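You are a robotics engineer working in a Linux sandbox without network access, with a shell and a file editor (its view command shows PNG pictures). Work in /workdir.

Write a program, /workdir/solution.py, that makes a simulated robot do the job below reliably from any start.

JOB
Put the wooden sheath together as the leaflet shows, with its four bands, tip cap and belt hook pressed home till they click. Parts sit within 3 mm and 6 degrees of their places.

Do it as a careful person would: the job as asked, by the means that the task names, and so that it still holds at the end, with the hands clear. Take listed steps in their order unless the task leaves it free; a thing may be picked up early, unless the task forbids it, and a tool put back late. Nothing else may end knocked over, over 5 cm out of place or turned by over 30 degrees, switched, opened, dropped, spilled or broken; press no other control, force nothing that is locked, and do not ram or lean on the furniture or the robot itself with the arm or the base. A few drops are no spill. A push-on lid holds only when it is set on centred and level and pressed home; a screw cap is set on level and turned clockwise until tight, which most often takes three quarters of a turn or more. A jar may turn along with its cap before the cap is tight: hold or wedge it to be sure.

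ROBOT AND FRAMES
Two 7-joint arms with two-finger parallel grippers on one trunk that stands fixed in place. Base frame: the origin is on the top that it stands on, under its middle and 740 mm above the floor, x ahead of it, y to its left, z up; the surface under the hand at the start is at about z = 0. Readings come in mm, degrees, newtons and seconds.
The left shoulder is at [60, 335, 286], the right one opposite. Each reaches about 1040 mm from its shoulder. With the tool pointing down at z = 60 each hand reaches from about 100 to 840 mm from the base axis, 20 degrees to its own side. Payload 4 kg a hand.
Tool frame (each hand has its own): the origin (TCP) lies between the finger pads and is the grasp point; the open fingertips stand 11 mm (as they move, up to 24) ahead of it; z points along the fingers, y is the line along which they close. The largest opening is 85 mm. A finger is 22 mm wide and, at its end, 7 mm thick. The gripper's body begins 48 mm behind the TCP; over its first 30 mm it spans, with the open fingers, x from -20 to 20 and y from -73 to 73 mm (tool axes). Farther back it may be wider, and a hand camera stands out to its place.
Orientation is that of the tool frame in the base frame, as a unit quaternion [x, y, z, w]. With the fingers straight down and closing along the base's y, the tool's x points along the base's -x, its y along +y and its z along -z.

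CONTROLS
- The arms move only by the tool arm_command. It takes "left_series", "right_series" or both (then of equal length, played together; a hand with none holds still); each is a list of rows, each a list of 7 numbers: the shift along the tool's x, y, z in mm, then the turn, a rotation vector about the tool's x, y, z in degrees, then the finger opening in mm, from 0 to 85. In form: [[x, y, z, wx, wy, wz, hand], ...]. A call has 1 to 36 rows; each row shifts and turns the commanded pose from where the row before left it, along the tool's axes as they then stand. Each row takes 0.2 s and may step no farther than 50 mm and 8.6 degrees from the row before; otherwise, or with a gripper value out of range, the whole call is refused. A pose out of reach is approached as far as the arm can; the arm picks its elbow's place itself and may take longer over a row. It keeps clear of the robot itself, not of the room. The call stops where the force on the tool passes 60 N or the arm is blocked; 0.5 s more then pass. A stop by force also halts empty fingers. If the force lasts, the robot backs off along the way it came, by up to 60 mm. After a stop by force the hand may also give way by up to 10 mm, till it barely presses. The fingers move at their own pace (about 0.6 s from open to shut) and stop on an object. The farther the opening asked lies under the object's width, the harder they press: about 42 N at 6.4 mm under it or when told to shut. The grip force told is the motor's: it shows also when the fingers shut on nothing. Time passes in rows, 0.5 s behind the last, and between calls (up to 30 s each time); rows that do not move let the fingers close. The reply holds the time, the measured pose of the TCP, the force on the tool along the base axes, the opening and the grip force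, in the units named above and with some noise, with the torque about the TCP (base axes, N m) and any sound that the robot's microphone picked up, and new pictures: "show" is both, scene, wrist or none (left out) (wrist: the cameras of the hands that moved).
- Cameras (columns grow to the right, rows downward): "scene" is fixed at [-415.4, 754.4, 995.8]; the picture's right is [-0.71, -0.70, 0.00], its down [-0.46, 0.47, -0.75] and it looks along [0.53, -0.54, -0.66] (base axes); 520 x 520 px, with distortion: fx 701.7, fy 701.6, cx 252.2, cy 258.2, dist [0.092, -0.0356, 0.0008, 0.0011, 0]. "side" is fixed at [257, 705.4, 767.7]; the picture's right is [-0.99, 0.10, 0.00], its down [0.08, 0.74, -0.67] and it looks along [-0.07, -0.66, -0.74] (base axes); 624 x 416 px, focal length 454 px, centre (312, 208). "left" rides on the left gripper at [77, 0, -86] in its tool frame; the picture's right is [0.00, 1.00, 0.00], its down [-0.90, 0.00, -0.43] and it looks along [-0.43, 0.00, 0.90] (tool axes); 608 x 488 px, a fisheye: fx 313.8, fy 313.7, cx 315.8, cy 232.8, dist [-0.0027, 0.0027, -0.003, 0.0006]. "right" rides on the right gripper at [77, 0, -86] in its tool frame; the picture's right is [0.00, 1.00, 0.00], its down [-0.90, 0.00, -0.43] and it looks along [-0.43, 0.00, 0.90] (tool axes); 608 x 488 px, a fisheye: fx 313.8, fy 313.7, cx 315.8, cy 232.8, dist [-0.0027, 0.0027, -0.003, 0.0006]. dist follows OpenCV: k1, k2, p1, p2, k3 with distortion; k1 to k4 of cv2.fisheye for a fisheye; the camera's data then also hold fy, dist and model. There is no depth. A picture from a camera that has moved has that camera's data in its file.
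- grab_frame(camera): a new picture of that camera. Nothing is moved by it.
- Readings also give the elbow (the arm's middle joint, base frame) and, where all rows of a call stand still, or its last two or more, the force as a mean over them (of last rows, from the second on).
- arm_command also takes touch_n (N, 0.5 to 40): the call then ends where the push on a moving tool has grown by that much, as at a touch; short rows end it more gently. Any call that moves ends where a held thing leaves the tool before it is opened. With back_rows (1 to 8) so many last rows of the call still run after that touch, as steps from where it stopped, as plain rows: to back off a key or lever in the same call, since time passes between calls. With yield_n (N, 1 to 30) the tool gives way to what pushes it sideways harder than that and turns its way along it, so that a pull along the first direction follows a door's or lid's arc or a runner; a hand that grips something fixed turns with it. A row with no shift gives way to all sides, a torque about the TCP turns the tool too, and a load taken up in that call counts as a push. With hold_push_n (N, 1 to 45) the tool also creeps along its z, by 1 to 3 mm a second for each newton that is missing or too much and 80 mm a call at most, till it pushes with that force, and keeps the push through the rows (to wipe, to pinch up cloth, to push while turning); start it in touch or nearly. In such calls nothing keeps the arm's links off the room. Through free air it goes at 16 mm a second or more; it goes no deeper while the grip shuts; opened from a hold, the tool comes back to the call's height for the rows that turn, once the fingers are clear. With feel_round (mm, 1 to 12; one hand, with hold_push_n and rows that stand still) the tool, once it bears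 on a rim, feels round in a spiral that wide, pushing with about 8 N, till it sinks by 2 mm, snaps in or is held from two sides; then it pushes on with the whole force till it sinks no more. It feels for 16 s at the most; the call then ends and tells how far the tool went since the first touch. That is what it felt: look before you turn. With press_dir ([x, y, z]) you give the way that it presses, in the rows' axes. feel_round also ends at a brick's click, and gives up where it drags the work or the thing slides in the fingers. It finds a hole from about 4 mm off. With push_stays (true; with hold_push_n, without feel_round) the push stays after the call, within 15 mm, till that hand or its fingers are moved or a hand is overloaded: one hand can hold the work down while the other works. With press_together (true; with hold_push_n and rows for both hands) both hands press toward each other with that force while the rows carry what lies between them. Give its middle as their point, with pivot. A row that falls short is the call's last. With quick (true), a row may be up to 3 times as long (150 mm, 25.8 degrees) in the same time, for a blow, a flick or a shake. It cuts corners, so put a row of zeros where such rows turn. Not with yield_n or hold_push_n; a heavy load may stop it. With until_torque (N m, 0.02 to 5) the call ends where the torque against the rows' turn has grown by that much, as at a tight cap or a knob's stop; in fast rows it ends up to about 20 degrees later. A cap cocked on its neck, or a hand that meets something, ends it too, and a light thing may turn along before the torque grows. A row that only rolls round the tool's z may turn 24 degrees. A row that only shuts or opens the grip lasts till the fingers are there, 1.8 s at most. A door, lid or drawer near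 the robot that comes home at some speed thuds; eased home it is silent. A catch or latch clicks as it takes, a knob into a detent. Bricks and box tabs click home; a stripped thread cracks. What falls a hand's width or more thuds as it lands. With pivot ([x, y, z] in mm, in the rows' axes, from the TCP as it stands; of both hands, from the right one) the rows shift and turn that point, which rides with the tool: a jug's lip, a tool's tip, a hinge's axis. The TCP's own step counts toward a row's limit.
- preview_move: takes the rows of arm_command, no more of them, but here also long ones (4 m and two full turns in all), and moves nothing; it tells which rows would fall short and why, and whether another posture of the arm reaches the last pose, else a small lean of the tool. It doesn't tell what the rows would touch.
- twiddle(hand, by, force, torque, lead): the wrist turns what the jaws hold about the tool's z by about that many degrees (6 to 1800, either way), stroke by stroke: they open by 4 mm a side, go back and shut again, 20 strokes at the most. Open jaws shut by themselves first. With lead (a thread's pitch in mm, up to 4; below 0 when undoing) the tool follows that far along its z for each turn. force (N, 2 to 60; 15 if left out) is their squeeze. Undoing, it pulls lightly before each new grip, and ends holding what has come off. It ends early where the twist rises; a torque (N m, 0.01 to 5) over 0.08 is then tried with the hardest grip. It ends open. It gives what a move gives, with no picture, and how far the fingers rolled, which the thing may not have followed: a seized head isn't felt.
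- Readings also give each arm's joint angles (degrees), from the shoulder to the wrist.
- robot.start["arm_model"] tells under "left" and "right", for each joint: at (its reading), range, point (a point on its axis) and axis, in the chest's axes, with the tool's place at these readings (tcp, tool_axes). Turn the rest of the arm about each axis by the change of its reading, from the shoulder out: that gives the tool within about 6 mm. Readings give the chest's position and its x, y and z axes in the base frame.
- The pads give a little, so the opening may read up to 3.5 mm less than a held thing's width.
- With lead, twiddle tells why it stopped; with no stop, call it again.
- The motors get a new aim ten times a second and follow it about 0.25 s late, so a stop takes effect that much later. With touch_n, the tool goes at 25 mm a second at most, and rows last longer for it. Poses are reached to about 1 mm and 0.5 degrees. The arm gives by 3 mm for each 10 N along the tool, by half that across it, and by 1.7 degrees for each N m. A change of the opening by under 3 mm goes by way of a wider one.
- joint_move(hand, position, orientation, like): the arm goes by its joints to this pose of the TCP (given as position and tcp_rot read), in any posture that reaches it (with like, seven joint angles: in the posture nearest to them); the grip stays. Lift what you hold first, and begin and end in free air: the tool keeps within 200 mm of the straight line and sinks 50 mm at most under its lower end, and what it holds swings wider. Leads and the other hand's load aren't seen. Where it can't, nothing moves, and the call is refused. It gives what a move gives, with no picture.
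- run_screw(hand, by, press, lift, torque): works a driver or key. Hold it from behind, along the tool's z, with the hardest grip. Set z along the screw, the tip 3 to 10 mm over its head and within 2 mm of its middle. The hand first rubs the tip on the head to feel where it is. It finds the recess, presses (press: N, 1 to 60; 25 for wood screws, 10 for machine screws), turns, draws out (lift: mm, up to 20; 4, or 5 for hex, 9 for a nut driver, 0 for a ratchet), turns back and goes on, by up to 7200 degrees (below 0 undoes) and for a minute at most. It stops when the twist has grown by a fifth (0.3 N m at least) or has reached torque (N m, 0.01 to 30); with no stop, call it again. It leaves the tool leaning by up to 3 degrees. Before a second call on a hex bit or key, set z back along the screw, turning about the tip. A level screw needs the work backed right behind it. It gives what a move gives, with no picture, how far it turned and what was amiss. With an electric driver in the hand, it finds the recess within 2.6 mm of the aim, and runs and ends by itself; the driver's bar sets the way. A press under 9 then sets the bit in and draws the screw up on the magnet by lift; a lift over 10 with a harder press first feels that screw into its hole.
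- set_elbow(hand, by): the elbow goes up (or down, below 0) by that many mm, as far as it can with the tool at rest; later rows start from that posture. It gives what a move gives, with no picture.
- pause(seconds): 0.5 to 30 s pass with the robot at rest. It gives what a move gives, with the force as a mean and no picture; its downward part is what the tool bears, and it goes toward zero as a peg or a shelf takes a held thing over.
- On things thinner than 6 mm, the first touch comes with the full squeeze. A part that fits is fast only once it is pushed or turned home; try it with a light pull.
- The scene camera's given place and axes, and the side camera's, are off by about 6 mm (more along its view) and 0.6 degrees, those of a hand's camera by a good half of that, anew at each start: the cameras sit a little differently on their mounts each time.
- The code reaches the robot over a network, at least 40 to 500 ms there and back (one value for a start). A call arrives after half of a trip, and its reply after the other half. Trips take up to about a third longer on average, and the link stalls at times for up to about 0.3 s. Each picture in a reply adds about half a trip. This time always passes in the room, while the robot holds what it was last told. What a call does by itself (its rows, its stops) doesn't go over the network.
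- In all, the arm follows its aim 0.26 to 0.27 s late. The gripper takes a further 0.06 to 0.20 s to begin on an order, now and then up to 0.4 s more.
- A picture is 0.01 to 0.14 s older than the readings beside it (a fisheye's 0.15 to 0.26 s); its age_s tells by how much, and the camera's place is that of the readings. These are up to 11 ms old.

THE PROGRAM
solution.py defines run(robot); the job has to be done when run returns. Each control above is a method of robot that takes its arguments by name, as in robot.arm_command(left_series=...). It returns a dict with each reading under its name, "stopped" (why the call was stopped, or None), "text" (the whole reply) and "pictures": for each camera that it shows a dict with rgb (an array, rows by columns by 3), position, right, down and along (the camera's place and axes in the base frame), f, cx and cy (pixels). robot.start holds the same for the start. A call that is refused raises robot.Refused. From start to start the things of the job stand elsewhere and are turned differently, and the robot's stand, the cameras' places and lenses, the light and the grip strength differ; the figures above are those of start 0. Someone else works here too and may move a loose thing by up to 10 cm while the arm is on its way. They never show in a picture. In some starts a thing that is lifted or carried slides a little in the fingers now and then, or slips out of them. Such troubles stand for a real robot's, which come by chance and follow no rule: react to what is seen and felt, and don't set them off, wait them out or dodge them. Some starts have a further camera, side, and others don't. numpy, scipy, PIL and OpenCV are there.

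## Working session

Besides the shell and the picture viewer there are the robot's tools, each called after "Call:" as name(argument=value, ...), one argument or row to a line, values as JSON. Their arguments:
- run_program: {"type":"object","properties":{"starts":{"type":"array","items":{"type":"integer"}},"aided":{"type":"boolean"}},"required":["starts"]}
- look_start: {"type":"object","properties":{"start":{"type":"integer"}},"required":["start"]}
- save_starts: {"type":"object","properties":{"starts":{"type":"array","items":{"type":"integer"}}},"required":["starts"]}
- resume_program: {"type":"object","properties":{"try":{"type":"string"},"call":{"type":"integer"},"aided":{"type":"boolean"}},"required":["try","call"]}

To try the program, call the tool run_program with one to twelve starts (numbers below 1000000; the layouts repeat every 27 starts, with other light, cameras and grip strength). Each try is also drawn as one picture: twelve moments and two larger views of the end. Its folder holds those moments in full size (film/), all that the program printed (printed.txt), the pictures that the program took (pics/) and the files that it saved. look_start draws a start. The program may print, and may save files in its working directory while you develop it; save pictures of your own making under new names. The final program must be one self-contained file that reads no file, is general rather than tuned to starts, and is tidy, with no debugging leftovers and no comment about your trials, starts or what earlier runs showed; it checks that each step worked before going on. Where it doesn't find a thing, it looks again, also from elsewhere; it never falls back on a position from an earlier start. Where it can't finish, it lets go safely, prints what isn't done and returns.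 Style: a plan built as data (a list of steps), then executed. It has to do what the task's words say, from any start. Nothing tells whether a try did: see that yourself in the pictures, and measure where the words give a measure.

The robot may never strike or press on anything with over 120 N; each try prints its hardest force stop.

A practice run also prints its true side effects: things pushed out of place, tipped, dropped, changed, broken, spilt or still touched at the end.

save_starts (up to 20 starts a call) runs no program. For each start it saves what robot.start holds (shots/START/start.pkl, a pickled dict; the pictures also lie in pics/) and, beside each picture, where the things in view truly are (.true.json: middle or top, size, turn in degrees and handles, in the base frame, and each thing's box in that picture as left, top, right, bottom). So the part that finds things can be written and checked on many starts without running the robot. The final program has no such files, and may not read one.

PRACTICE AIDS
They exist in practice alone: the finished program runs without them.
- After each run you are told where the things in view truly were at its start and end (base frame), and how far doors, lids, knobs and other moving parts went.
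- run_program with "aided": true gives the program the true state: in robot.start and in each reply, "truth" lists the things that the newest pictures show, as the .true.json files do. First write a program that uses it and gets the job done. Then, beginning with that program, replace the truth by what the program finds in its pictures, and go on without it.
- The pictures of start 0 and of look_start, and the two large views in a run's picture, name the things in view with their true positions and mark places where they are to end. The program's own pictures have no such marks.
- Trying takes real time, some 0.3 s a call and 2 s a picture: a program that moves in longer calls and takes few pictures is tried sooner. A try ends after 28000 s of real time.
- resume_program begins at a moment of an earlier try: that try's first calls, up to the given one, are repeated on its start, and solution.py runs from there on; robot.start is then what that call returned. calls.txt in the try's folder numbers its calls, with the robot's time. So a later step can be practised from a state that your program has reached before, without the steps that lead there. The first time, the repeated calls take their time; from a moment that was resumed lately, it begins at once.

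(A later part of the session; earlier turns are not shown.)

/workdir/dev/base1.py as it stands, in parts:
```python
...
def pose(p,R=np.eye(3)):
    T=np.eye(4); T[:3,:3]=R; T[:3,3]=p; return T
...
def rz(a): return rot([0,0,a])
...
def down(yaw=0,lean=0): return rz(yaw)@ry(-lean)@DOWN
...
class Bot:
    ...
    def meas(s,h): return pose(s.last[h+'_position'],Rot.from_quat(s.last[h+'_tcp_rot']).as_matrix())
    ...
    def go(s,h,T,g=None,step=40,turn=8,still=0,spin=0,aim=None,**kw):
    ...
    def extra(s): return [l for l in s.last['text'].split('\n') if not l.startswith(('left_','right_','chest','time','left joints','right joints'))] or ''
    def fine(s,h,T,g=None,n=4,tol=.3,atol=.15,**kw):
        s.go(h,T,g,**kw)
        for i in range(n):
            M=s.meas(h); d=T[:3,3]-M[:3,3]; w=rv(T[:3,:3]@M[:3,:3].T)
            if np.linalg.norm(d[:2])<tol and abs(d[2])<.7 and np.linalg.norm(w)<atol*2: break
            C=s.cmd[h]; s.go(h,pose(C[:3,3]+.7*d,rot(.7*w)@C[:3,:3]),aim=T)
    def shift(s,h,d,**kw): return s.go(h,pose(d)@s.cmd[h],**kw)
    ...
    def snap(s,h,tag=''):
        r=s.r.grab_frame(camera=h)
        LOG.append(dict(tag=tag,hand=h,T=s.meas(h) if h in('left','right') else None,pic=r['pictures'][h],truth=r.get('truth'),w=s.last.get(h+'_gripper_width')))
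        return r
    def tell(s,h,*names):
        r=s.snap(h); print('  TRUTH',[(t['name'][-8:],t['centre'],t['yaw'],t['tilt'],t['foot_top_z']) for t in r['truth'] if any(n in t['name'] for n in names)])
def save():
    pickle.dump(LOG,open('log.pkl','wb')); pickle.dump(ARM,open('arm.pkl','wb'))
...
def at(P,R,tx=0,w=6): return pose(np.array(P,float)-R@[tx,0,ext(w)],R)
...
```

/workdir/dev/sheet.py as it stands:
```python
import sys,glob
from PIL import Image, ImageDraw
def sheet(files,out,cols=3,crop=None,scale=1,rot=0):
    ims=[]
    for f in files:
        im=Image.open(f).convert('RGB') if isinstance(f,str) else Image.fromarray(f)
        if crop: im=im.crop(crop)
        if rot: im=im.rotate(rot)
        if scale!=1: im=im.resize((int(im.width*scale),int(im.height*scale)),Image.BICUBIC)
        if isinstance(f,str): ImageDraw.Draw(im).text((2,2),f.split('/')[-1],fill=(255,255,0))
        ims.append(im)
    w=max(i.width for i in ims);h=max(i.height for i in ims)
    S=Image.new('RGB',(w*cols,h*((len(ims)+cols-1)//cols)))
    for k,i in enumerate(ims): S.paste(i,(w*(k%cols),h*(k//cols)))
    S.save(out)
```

Call:
resume_program(
  try="010_start0",
  call=136,
  aided=true,
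)

```text
start 0: the program ran to its end; ended at 223 s after 39 calls; force stops 0; side effects: sh back is still touched; sh face is still touched; sh band0 is still touched; picture: runs/011_start0/film.png
truly, at the start (base frame, mm): sheath back middle [226.0, 129.0, 6.0], turned -103.0 degrees; carved sheath front middle [353.0, 75.0, 9.0], turned -89.0 degrees; sheath peg middle [38.0, 203.0, 8.0], turned -44.0 degrees; sheath peg middle [145.0, 79.0, 8.0], turned -145.0 degrees; sheath peg middle [244.0, 305.0, 3.0], turned -151.0 degrees; sheath peg middle [215.0, 176.0, 19.0], turned 76.0 degrees; brass band middle [380.0, -199.0, 16.0], turned 70.0 degrees; brass band middle [229.0, -82.0, 15.0], turned -101.0 degrees; brass band middle [100.0, -129.0, 14.0], turned -100.0 degrees; brass band middle [269.0, -124.0, 13.0], turned -116.0 degrees; brass tip cap middle [188.0, -330.0, 12.0], turned 101.0 degrees; belt hook middle [436.0, 366.0, 14.0], turned 112.0 degrees; sheath leaflet middle [564.0, 93.0, 133.0], turned -81.0 degrees
truly, at the end (base frame, mm): sheath back middle [358.0, 6.0, 65.0], turned 79.0 degrees; carved sheath front middle [358.0, 5.0, 80.0], turned -90.0 degrees; brass band middle [351.0, -190.0, 72.0], turned 121.0 degrees; brass band middle [229.0, -82.0, 15.0], turned -101.0 degrees; brass band middle [100.0, -129.0, 14.0], turned -100.0 degrees; brass band middle [269.0, -124.0, 13.0], turned -116.0 degrees; brass tip cap middle [188.0, -330.0, 12.0], turned 101.0 degrees; belt hook middle [436.0, 366.0, 14.0], turned 112.0 degrees; sheath leaflet middle [564.0, 93.0, 133.0], turned -81.0 degrees
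-0.  -0.2] F [-0.7, 4.8, 11.0] M [-0.6, -0.33, 0.16] w 57.3 q7 -51.8 t 201.1 
l [344.2 146.6  82.6] err [-1.1  0.5 -0.1] [ 0.3  0.1 -0.2] F [0.0, 0.3, -1.1] M [0.2, 0.0, 0.04] w 57.3 q7 -58.6 t 202.7 
[-0.2, 0.22, -1.64]
  TRUTH [('ath back', [352.0, 26.0, 65.0], -164.0, 90, [59.0, 70.0]), ('th front', [352.0, 26.0, 80.0], -90.0, 0, [70.0, 89.0])]
l [350.8 125.5  83.3] err [ 0.8 -0.1 -0.1] [-0.1  0.  -0.2] F [0.9, -0.2, -1.6] M [0.23, -0.03, 0.0] w 57.3 q7 -62.1 t 203.7 
l [348.9 125.4  83.2] err [-1.1 -0.2 -0.2] [ 0.3 -0.  -0.1] F [-1.4, -0.3, -1.9] M [0.23, -0.01, -0.04] w 57.3 q7 -62.5 t 204.5 
l [350.3 125.6  83.5] err [0.3 0.  0.1] [0. 0. 0.] F [0.3, -0.6, -2.6] M [0.23, 0.0, 0.0] w 57.3 q7 -62.0 t 205.4 
  TRUTH [('ath back', [358.0, 6.0, 66.0], 62.0, 90, [60.0, 71.0]), ('th front', [358.0, 5.0, 80.0], -90.0, 0, [71.0, 90.0])]
r [ 380.5 -279.9  199.8] err [ 0.5  0.1 -0.2] [-0.2 -0.  -0. ] F [-0.4, 0.1, -0.2] M [0.02, 0.01, 0.0] w 85.2 q7 -12.5 t 208.6 
r [ 379.5 -289.2  149.9] err [-0.5  0.8 -0.1] [ 0.2  0.1 -0.2] F [-0.5, 0.1, 0.1] M [0.0, -0.05, -0.01] w 85.2 q7 -94.9 t 211.6 
r [ 370.4 -219.5  101. ] err [ 0.4  0.4 -0.5] [-0.1  0.1  0.2] F [0.2, 0.4, 1.2] M [-0.04, 0.02, 0.0] w 78.1 q7 -62.9 t 213.8 
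r [ 370.6 -218.4   51.3] err [ 0.6  1.5 -0.2] [-0.1  0.   0.4] F [0.3, 0.0, -0.3] M [-0.02, 0.0, 0.02] w 78.1 q7 -55.4 t 214.9 
r [ 375.8 -206.3   23.7] err [ 0.5  2.1 -0.6] [-0.1  0.1  0.2] F [-0.1, -0.9, 0.7] M [-0.01, 0.0, -0.03] w 78.1 q7 -60.8 t 215.7 
r [ 375.  -208.3   24. ] err [-0.3  0.1 -0.3] [-0.1 -0.1  0.2] F [0.0, -0.1, -0.3] M [-0.02, -0.03, 0.01] w 78.1 q7 -60.8 t 216.6 
r [ 375.3 -208.4   24.3] err [ 0.4  1.4 -0.4] [-0.1 -0.1 -0.1] F [0.1, -0.3, -0.8] M [0.0, -0.02, -0.03] w 57.9 q7 -61.1 t 218.6 
r [ 375.3 -219.1   49.4] err [ 0.4  0.7 -0.3] [-0.1  0.1 -0.1] F [-0.1, 0.3, -0.2] M [0.01, -0.01, 0.01] w 57.9 q7 -57.8 t 219.4 
r [ 349.7 -201.    79.6] err [-0.3  0.1 -0.7] [-0.   0.1  0.1] F [-0.3, -0.6, 0.0] M [0.0, 0.01, -0.01] w 57.9 q7 -53.6 t 221.1 
r [ 350.9 -200.8   80.6] err [0.9 0.3 0.3] [0.  0.2 0.1] F [0.0, 0.2, -0.6] M [0.0, 0.03, 0.02] w 57.9 q7 -53.9 t 222.0 
  TRUTH [('ath back', [358.0, 6.0, 65.0], 79.0, 90, [59.0, 71.0]), ('th front', [358.0, 5.0, 80.0], -90.0, 0, [71.0, 90.0]), ('ass band', [351.0, -190.0, 72.0], 120.0, 90, [56.0, 88.0]), ('ass band', [229.0, -82.0, 15.0], -101.0, 90, [0.0, 30.0]), ('ass band', [100.0, -129.0, 14.0], -100.0, 90, [0.0, 28.0]), ('ass band', [269.0, -124.0, 13.0], -116.0, 90, [0.0, 27.0])]
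```

```bash
cd /workdir; grep -vE "^ ?\[" runs/011_start0/printed.txt | cut -c1-170 | sed -n '10,19p'; python3 -c "
import sys,glob; sys.path.insert(0,'dev')
from sheet import *
f=sorted(glob.glob('runs/011_start0/pics/*.png')); print(len(f))
sheet([f[-7]]+f[-3:],'pics/a.png',2)
"; tail -4 runs/011_start0/calls.txt
```

```text
l [345.7  40.   22.6] err [ 0.   0.  -0.1] [0. 0. 0.] F [0.1, 0.2, -0.1] M [0.02, 0.0, 0.03] w 70.5 q7 9.1 t 188.3 
l [345.4  40.2 102.4] err [-0.3  0.2 -0.3] [-0.1 -0.1 -0.1] F [-0.2, -0.3, -0.3] M [0.01, 0.0, -0.04] w 70.5 q7 15.9 t 189.4 
  TRUTH [('ath back', [353.0, 26.0, 6.0], -109.0, 90, [0.0, 11.0]), ('th front', [353.0, 25.0, 20.0], -90.0, 0, [11.0, 30.0])]
l [339.8 199.9 160. ] err [-0.2 -0.1  0. ] [ 0.3 -0.   0. ] F [-0.2, 0.1, 0.4] M [-0.03, 0.01, -0.02] w 70.5 q7 -32.0 t 192.6 
l [344.7 146.2  83.4] err [-0.3  0.   0.3] [ 0.3  0.1 -0.4] F [-0.1, 0.5, -0.2] M [-0.02, 0.01, 0.0] w 78.7 q7 -61.0 t 196.2 
l [344.7 145.5  23.4] err [-0.3 -0.7  0.3] [ 0.1  0.1 -0.1] F [0.8, -1.3, -0.1] M [0.03, 0.02, -0.05] w 78.7 q7 -51.6 t 197.4 
l [344.9 147.   23.6] err [-0.1  0.8  0.5] [ 0.1  0.1 -0.1] F [0.5, -0.1, 0.1] M [0.02, -0.02, -0.01] w 78.7 q7 -51.6 t 198.2 
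l [344.8 145.4  23.5] err [-0.2 -0.8  0.4] [ 0.1  0.1 -0.1] F [0.2, 0.5, 0.0] M [-0.01, 0.02, 0.02] w 78.7 q7 -51.7 t 199.1 
l [344.9 145.6  23.4] err [-0.4 -0.5  0.7] [ 0.4 -0.  -0.2] F [-0.7, 4.8, 11.0] M [-0.6, -0.33, 0.16] w 57.3 q7 -51.8 t 201.1 
l [344.2 146.6  82.6] err [-1.1  0.5 -0.1] [ 0.3  0.1 -0.2] F [0.0, 0.3, -1.1] M [0.2, 0.0, 0.04] w 57.3 q7 -58.6 t 202.7 
8
172 222.0 s arm_command
173 222.1 s grab_frame
174 222.3 s grab_frame
175 222.4 s grab_frame
```

View /workdir/pics/a.png

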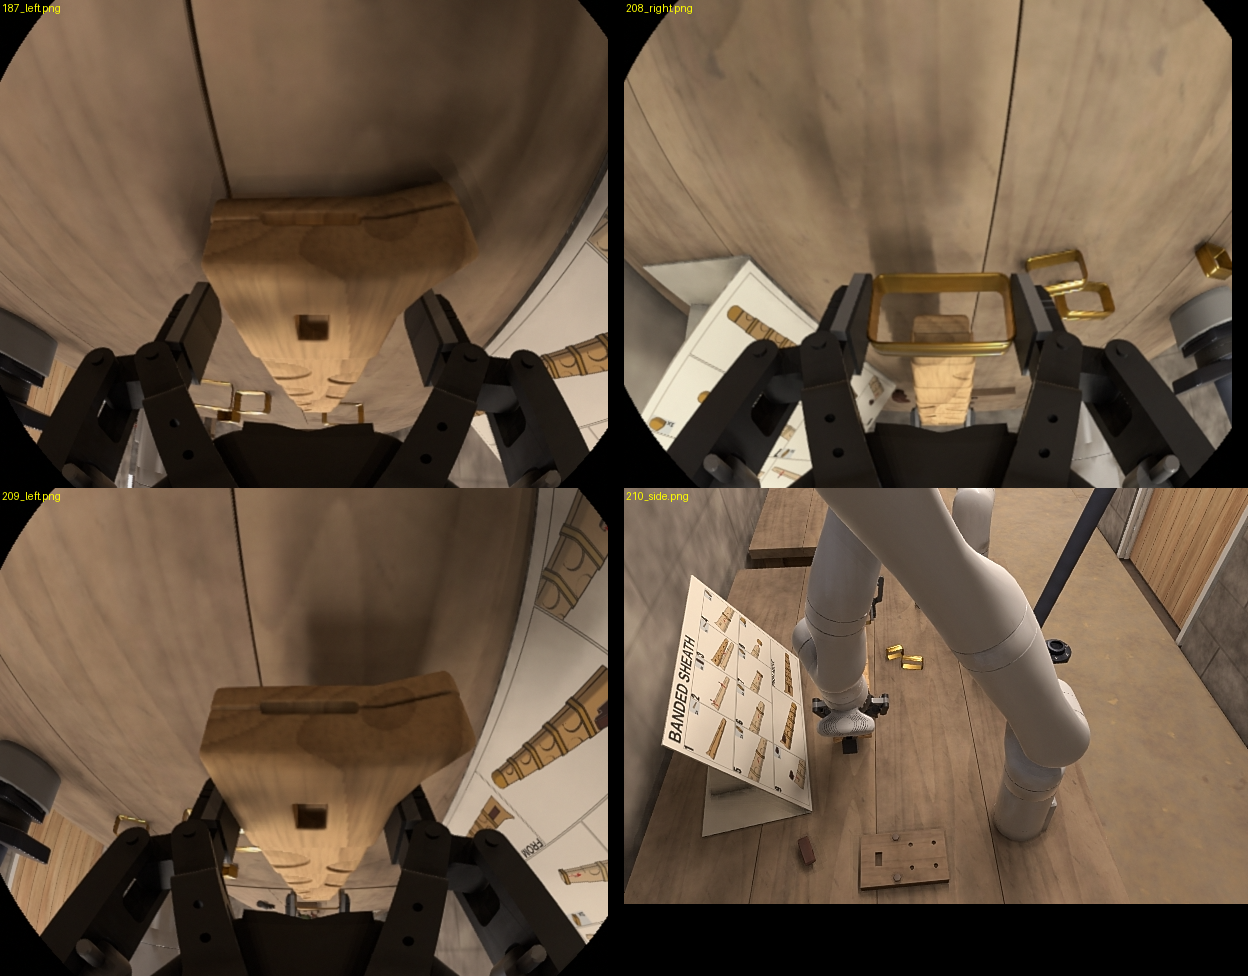

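```bash
cd /workdir; cat > dev/e8.py <<'E'
def run(robot):
    b=Bot(robot); h='right'
    try:
        W=pose([350,169.6,59.7],rz(-90)); K=at([3,0,-9],down(180,25),0,58)
        b.fine(h,W@pose([320,0,11])@K,n=1,step=10,touch_n=8)
        for x,z in((250,12.5),(190,13.5),(150,14),(120,14.2),(95,14.2)):
            b.go(h,W@pose([x,0,z])@K,step=10,touch_n=10); print('   left',b.last['left_position'],b.last['left_force'])
        b.tell(h,'band'); b.snap('side')
        b.go(h,W@pose([70,0,14.2])@K,step=3,touch_n=6)
        for i in range(10):
            b.shift(h,[0,2,0],still=2); print('   left',b.last['left_position'],b.last['left_force'],b.last['right_mean force'],(np.linalg.inv(W)@b.meas(h)@np.linalg.inv(K))[:3,3].round(1))
            if abs(b.last['right_force'][1])>30 or b.extra(): break
        b.tell(h,'band','front');b.snap('side');b.snap('scene')
    finally: save()
E
cat dev/base1.py dev/e8.py > solution.py
```

```text
(no output)
```

Call:
resume_program(
  try="011_start0",
  call=172,
  aided=true,
)

```text
start 0: the program ran to its end; ended at 252 s after 23 calls; force stops 0; side effects: sh back is still touched; sh face is still touched; sh band0 is still touched; picture: runs/012_start0/film.png
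truly, at the start (base frame, mm): sheath back middle [226.0, 129.0, 6.0], turned -103.0 degrees; carved sheath front middle [353.0, 75.0, 9.0], turned -89.0 degrees; sheath peg middle [38.0, 203.0, 8.0], turned -44.0 degrees; sheath peg middle [145.0, 79.0, 8.0], turned -145.0 degrees; sheath peg middle [244.0, 305.0, 3.0], turned -151.0 degrees; sheath peg middle [215.0, 176.0, 19.0], turned 76.0 degrees; brass band middle [380.0, -199.0, 16.0], turned 70.0 degrees; brass band middle [229.0, -82.0, 15.0], turned -101.0 degrees; brass band middle [100.0, -129.0, 14.0], turned -100.0 degrees; brass band middle [269.0, -124.0, 13.0], turned -116.0 degrees; brass tip cap middle [188.0, -330.0, 12.0], turned 101.0 degrees; belt hook middle [436.0, 366.0, 14.0], turned 112.0 degrees; sheath leaflet middle [564.0, 93.0, 133.0], turned -81.0 degrees
truly, at the end (base frame, mm): sheath back middle [361.0, 16.0, 62.0], turned 85.0 degrees; carved sheath front middle [361.0, 16.0, 77.0], turned -89.0 degrees; brass band middle [352.0, 102.0, 72.0], turned 68.0 degrees; brass band middle [229.0, -82.0, 15.0], turned -101.0 degrees; brass band middle [100.0, -129.0, 14.0], turned -100.0 degrees; brass band middle [269.0, -124.0, 13.0], turned -116.0 degrees; brass tip cap middle [188.0, -330.0, 12.0], turned 101.0 degrees; belt hook middle [436.0, 366.0, 14.0], turned 112.0 degrees; sheath leaflet middle [564.0, 93.0, 133.0], turned -81.0 degrees
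 239.5 ['heard: snap', 'stopped in row 9 (right hand): the force on the tool changed']
r [350.9  83.5  81.7] err [-0.2 -0.7 -0.6] [0. 0. 0.] F [1.1, -2.4, 1.4] M [0.05, 0.04, -0.08] w 58.2 q7 -92.5 t 240.8 
   left [350.3, 129.6, 82.5] [-2.2, 3.0, -4.3] [0.76, -2.17, 1.3] [75.   1.  13.7]
r [351.5  84.2  81.6] err [ 0.4 -2.  -0.7] [-0.1  0.1  0. ] F [0.9, -4.8, 1.1] M [0.07, 0.05, -0.06] w 58.2 q7 -92.7 t 242.0 
   left [350.8, 130.5, 82.6] [-0.9, 3.7, -3.8] [0.62, -4.31, 1.56] [74.3  1.6 13.6]
r [351.2  85.   81.6] err [ 0.1 -3.2 -0.7] [-0.1  0.1  0. ] F [1.5, -5.5, 2.3] M [0.13, 0.01, -0.03] w 58.2 q7 -92.8 t 243.3 
   left [350.8, 131.0, 82.5] [-1.3, 5.8, -4.0] [0.96, -5.92, 1.68] [73.5  1.3 13.6]
r [351.5  86.1  81.5] err [ 0.4 -4.1 -0.8] [-0.1  0.1  0. ] F [0.8, -7.9, 2.2] M [0.15, 0.01, 0.0] w 58.2 q7 -92.9 t 244.5 
   left [350.8, 132.1, 82.4] [-1.4, 8.8, -6.0] [0.96, -8.25, 2.19] [72.4  1.6 13.5]
r [351.3  86.8  81.2] err [ 0.2 -5.4 -1.1] [-0.1 -0.1 -0.1] F [1.5, -9.6, 2.4] M [0.19, 0.06, -0.03] w 58.2 q7 -93.0 t 245.7 
   left [350.7, 132.7, 82.1] [-0.8, 10.1, -4.8] [1.19, -9.95, 2.48] [71.7  1.4 13.2]
r [351.7  87.4  81.4] err [ 0.6 -6.8 -0.9] [-0.2  0.2  0. ] F [1.4, -11.7, 1.2] M [0.13, 0.05, -0.01] w 58.2 q7 -93.3 t 247.0 
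   left [351.0, 133.5, 82.2] [-1.5, 11.6, -4.9] [1.66, -11.58, 1.95] [71.1  1.8 13.4]
r [351.9  88.4  81. ] err [ 0.8 -7.8 -1.3] [-0.2  0.1  0. ] F [1.0, -13.4, 2.0] M [0.1, 0.03, 0.1] w 58.2 q7 -93.7 t 248.2 
   left [351.0, 134.5, 82.1] [-1.3, 13.5, -4.7] [1.25, -14.34, 1.94] [70.2  2.  13. ]
r [352.2  89.5  80.6] err [ 1.1 -8.7 -1.7] [-0.2  0.1  0. ] F [0.9, -16.6, 2.7] M [0.16, 0.01, 0.12] w 58.2 q7 -93.9 t 249.5 
   left [351.4, 135.5, 81.8] [-1.0, 16.8, -5.4] [0.93, -15.77, 2.02] [69.1  2.3 12.6]
r [352.4  90.4  80.4] err [ 0.2 -1.1 -0.2] [-0.2  0.  -0. ] F [0.4, -17.7, 3.3] M [0.12, 0.04, 0.18] w 58.2 q7 -94.2 t 250.7 
   left [351.6, 136.2, 81.7] [-0.9, 17.9, -5.3] [0.72, -17.76, 2.8] [68.2  2.5 12.3]
r [352.2  91.5  80.5] err [ 0.  -2.  -0.1] [-0.3  0.1  0.1] F [1.0, -20.1, 2.0] M [0.06, 0.09, 0.19] w 58.2 q7 -94.6 t 251.9 
   left [351.7, 137.3, 81.5] [-1.4, 19.3, -6.0] [0.62, -19.46, 2.59] [67.1  2.2 12.4]
  TRUTH [('th front', [361.0, 16.0, 77.0], -89.0, 1, [66.0, 89.0]), ('ass band', [352.0, 102.0, 72.0], 68.0, 91, [56.0, 88.0]), ('ass band', [229.0, -82.0, 15.0], -101.0, 90, [0.0, 30.0]), ('ass band', [100.0, -129.0, 14.0], -100.0, 90, [0.0, 28.0]), ('ass band', [269.0, -124.0, 13.0], -116.0, 90, [0.0, 27.0])]
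```

```bash
cd /workdir; ls; ls dev runs; cat dev/base1.py; cat dev/e8.py
```

```text
dev
mont.py
pics
runs
shots
solution.py
start0
dev:
ba0.py
ba1.py
base0.py
base1.py
cam0.py
e1.py
e2.py
e3.py
e4.py
e5.py
e6.py
e7.py
e8.py
fit0.py
fit1.py
m1.py
m2.py
sheet.py

runs:
003_start14
004_start0
005_start0
006_start0
007_start0
008_start0
009_start0
010_start0
011_start0
012_start0
import numpy as np, pickle, os, sys, time
from scipy.spatial.transform import Rotation as Rot
np.set_printoptions(suppress=True,linewidth=160)
def unit(v):
    v=np.asarray(v,float); return v/np.linalg.norm(v)
def pose(p,R=np.eye(3)):
    T=np.eye(4); T[:3,:3]=R; T[:3,3]=p; return T
def rot(v): return Rot.from_rotvec(v,degrees=True).as_matrix()
def rv(R): return Rot.from_matrix(R).as_rotvec(degrees=True)
def rz(a): return rot([0,0,a])
def ry(a): return rot([0,a,0])
def rx(a): return rot([a,0,0])
DOWN=np.diag([-1.,1,-1])
def down(yaw=0,lean=0): return rz(yaw)@ry(-lean)@DOWN
def split(R):
    z=R[:,2]; ax=np.cross([0,0,-1],z); s=np.linalg.norm(ax); sw=ax/max(s,1e-9)*np.degrees(np.arctan2(s,-z[2]))
    Y=rot(sw).T@R@DOWN; return sw,np.degrees(np.arctan2(Y[1,0],Y[0,0]))
def join(sw,yaw): return rot(sw)@rz(yaw)@DOWN
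def up(T,d): return pose([0,0,d])@T
LOG=[];ARM=[]
class Bot:
    def __init__(s,robot):
        s.r=robot; s.last=robot.start; s.grip={h:(85. if robot.start[h+'_gripper_width']>80 else 0 if robot.start[h+'_grasp_force']>10 else robot.start[h+'_gripper_width']) for h in('left','right')}
        s.cmd={h:s.meas(h) for h in('left','right')}
    def meas(s,h): return pose(s.last[h+'_position'],Rot.from_quat(s.last[h+'_tcp_rot']).as_matrix())
    def rows(s,A,B,g,step=40,turn=8,spin=0):
        s0,y0=split(A[:3,:3]); s1,y1=split(B[:3,:3]); dy=(y1-y0+180)%360-180+360*spin
        n=int(max(1,np.ceil(np.linalg.norm(B[:3,3]-A[:3,3])/step),np.ceil((np.linalg.norm(s1-s0)+abs(dy))/turn)))
        out=[];P=A
        for i in range(1,n+1):
            t=i/n; Q=pose(A[:3,3]*(1-t)+B[:3,3]*t,join(s0*(1-t)+s1*t,y0+dy*t)); D=np.linalg.inv(P)@Q; P=Q
            out.append([*map(float,D[:3,3]),*map(float,rv(D[:3,:3])),float(g)])
        return out
    def go(s,h,T,g=None,step=40,turn=8,still=0,spin=0,aim=None,**kw):
        if g is not None: s.grip[h]=g
        rows=s.rows(s.cmd[h],T,s.grip[h],step,turn,spin)+[[0,0,0,0,0,0,s.grip[h]]]*still
        s.cmd[h]=T
        for i in range(0,len(rows),36):
            s.last=s.r.arm_command(**{h+'_series':rows[i:i+36]},**kw); ARM.append({k:v for k,v in s.last.items() if k not in('pictures','truth')})
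            if s.last['stopped']: s.cmd[h]=s.meas(h); break
        M=s.meas(h); A=T if aim is None else aim
        print(h[0],M[:3,3],'err',(M[:3,3]-A[:3,3]).round(1),rv(M[:3,:3]@A[:3,:3].T).round(1),'F',s.last[h+'_force'],'M',s.last[h+'_ft_torque'],'w',s.last[h+'_gripper_width'],'q7',s.last[h+'_joint angles'][6],'t',s.last['time'],[x[:60] for x in s.extra()] or '')
        if np.linalg.norm(M[:3,3]-T[:3,3])>8: s.cmd[h]=M
        return s.last
    def extra(s): return [l for l in s.last['text'].split('\n') if not l.startswith(('left_','right_','chest','time','left joints','right joints'))] or ''
    def fine(s,h,T,g=None,n=4,tol=.3,atol=.15,**kw):
        s.go(h,T,g,**kw)
        for i in range(n):
            M=s.meas(h); d=T[:3,3]-M[:3,3]; w=rv(T[:3,:3]@M[:3,:3].T)
            if np.linalg.norm(d[:2])<tol and abs(d[2])<.7 and np.linalg.norm(w)<atol*2: break
            C=s.cmd[h]; s.go(h,pose(C[:3,3]+.7*d,rot(.7*w)@C[:3,:3]),aim=T)
    def shift(s,h,d,**kw): return s.go(h,pose(d)@s.cmd[h],**kw)
    def hand(s,h,g,n=3): return s.go(h,s.cmd[h],g=g,still=n)
    def snap(s,h,tag=''):
        r=s.r.grab_frame(camera=h)
        LOG.append(dict(tag=tag,hand=h,T=s.meas(h) if h in('left','right') else None,pic=r['pictures'][h],truth=r.get('truth'),w=s.last.get(h+'_gripper_width')))
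        return r
    def tell(s,h,*names):
        r=s.snap(h); print('  TRUTH',[(t['name'][-8:],t['centre'],t['yaw'],t['tilt'],t['foot_top_z']) for t in r['truth'] if any(n in t['name'] for n in names)])
def save():
    pickle.dump(LOG,open('log.pkl','wb')); pickle.dump(ARM,open('arm.pkl','wb'))
def ext(w): return np.sqrt(3600-(w/2-5)**2)-35.9
def at(P,R,tx=0,w=6): return pose(np.array(P,float)-R@[tx,0,ext(w)],R)
def still(b,h,n,**kw):
    b.last=b.r.arm_command(**{h+'_series':[[0,0,0,0,0,0,b.grip[h]]]*n},**kw); b.cmd[h]=b.meas(h)
    print('STILL',b.last[h+'_position'],b.last[h+'_force'],b.last['time'],b.extra())
def run(robot):
    b=Bot(robot); h='right'
    try:
        W=pose([350,169.6,59.7],rz(-90)); K=at([3,0,-9],down(180,25),0,58)
        b.fine(h,W@pose([320,0,11])@K,n=1,step=10,touch_n=8)
        for x,z in((250,12.5),(190,13.5),(150,14),(120,14.2),(95,14.2)):
            b.go(h,W@pose([x,0,z])@K,step=10,touch_n=10); print('   left',b.last['left_position'],b.last['left_force'])
        b.tell(h,'band'); b.snap('side')
        b.go(h,W@pose([70,0,14.2])@K,step=3,touch_n=6)
        for i in range(10):
            b.shift(h,[0,2,0],still=2); print('   left',b.last['left_position'],b.last['left_force'],b.last['right_mean force'],(np.linalg.inv(W)@b.meas(h)@np.linalg.inv(K))[:3,3].round(1))
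            if abs(b.last['right_force'][1])>30 or b.extra(): break
        b.tell(h,'band','front');b.snap('side');b.snap('scene')
    finally: save()
```

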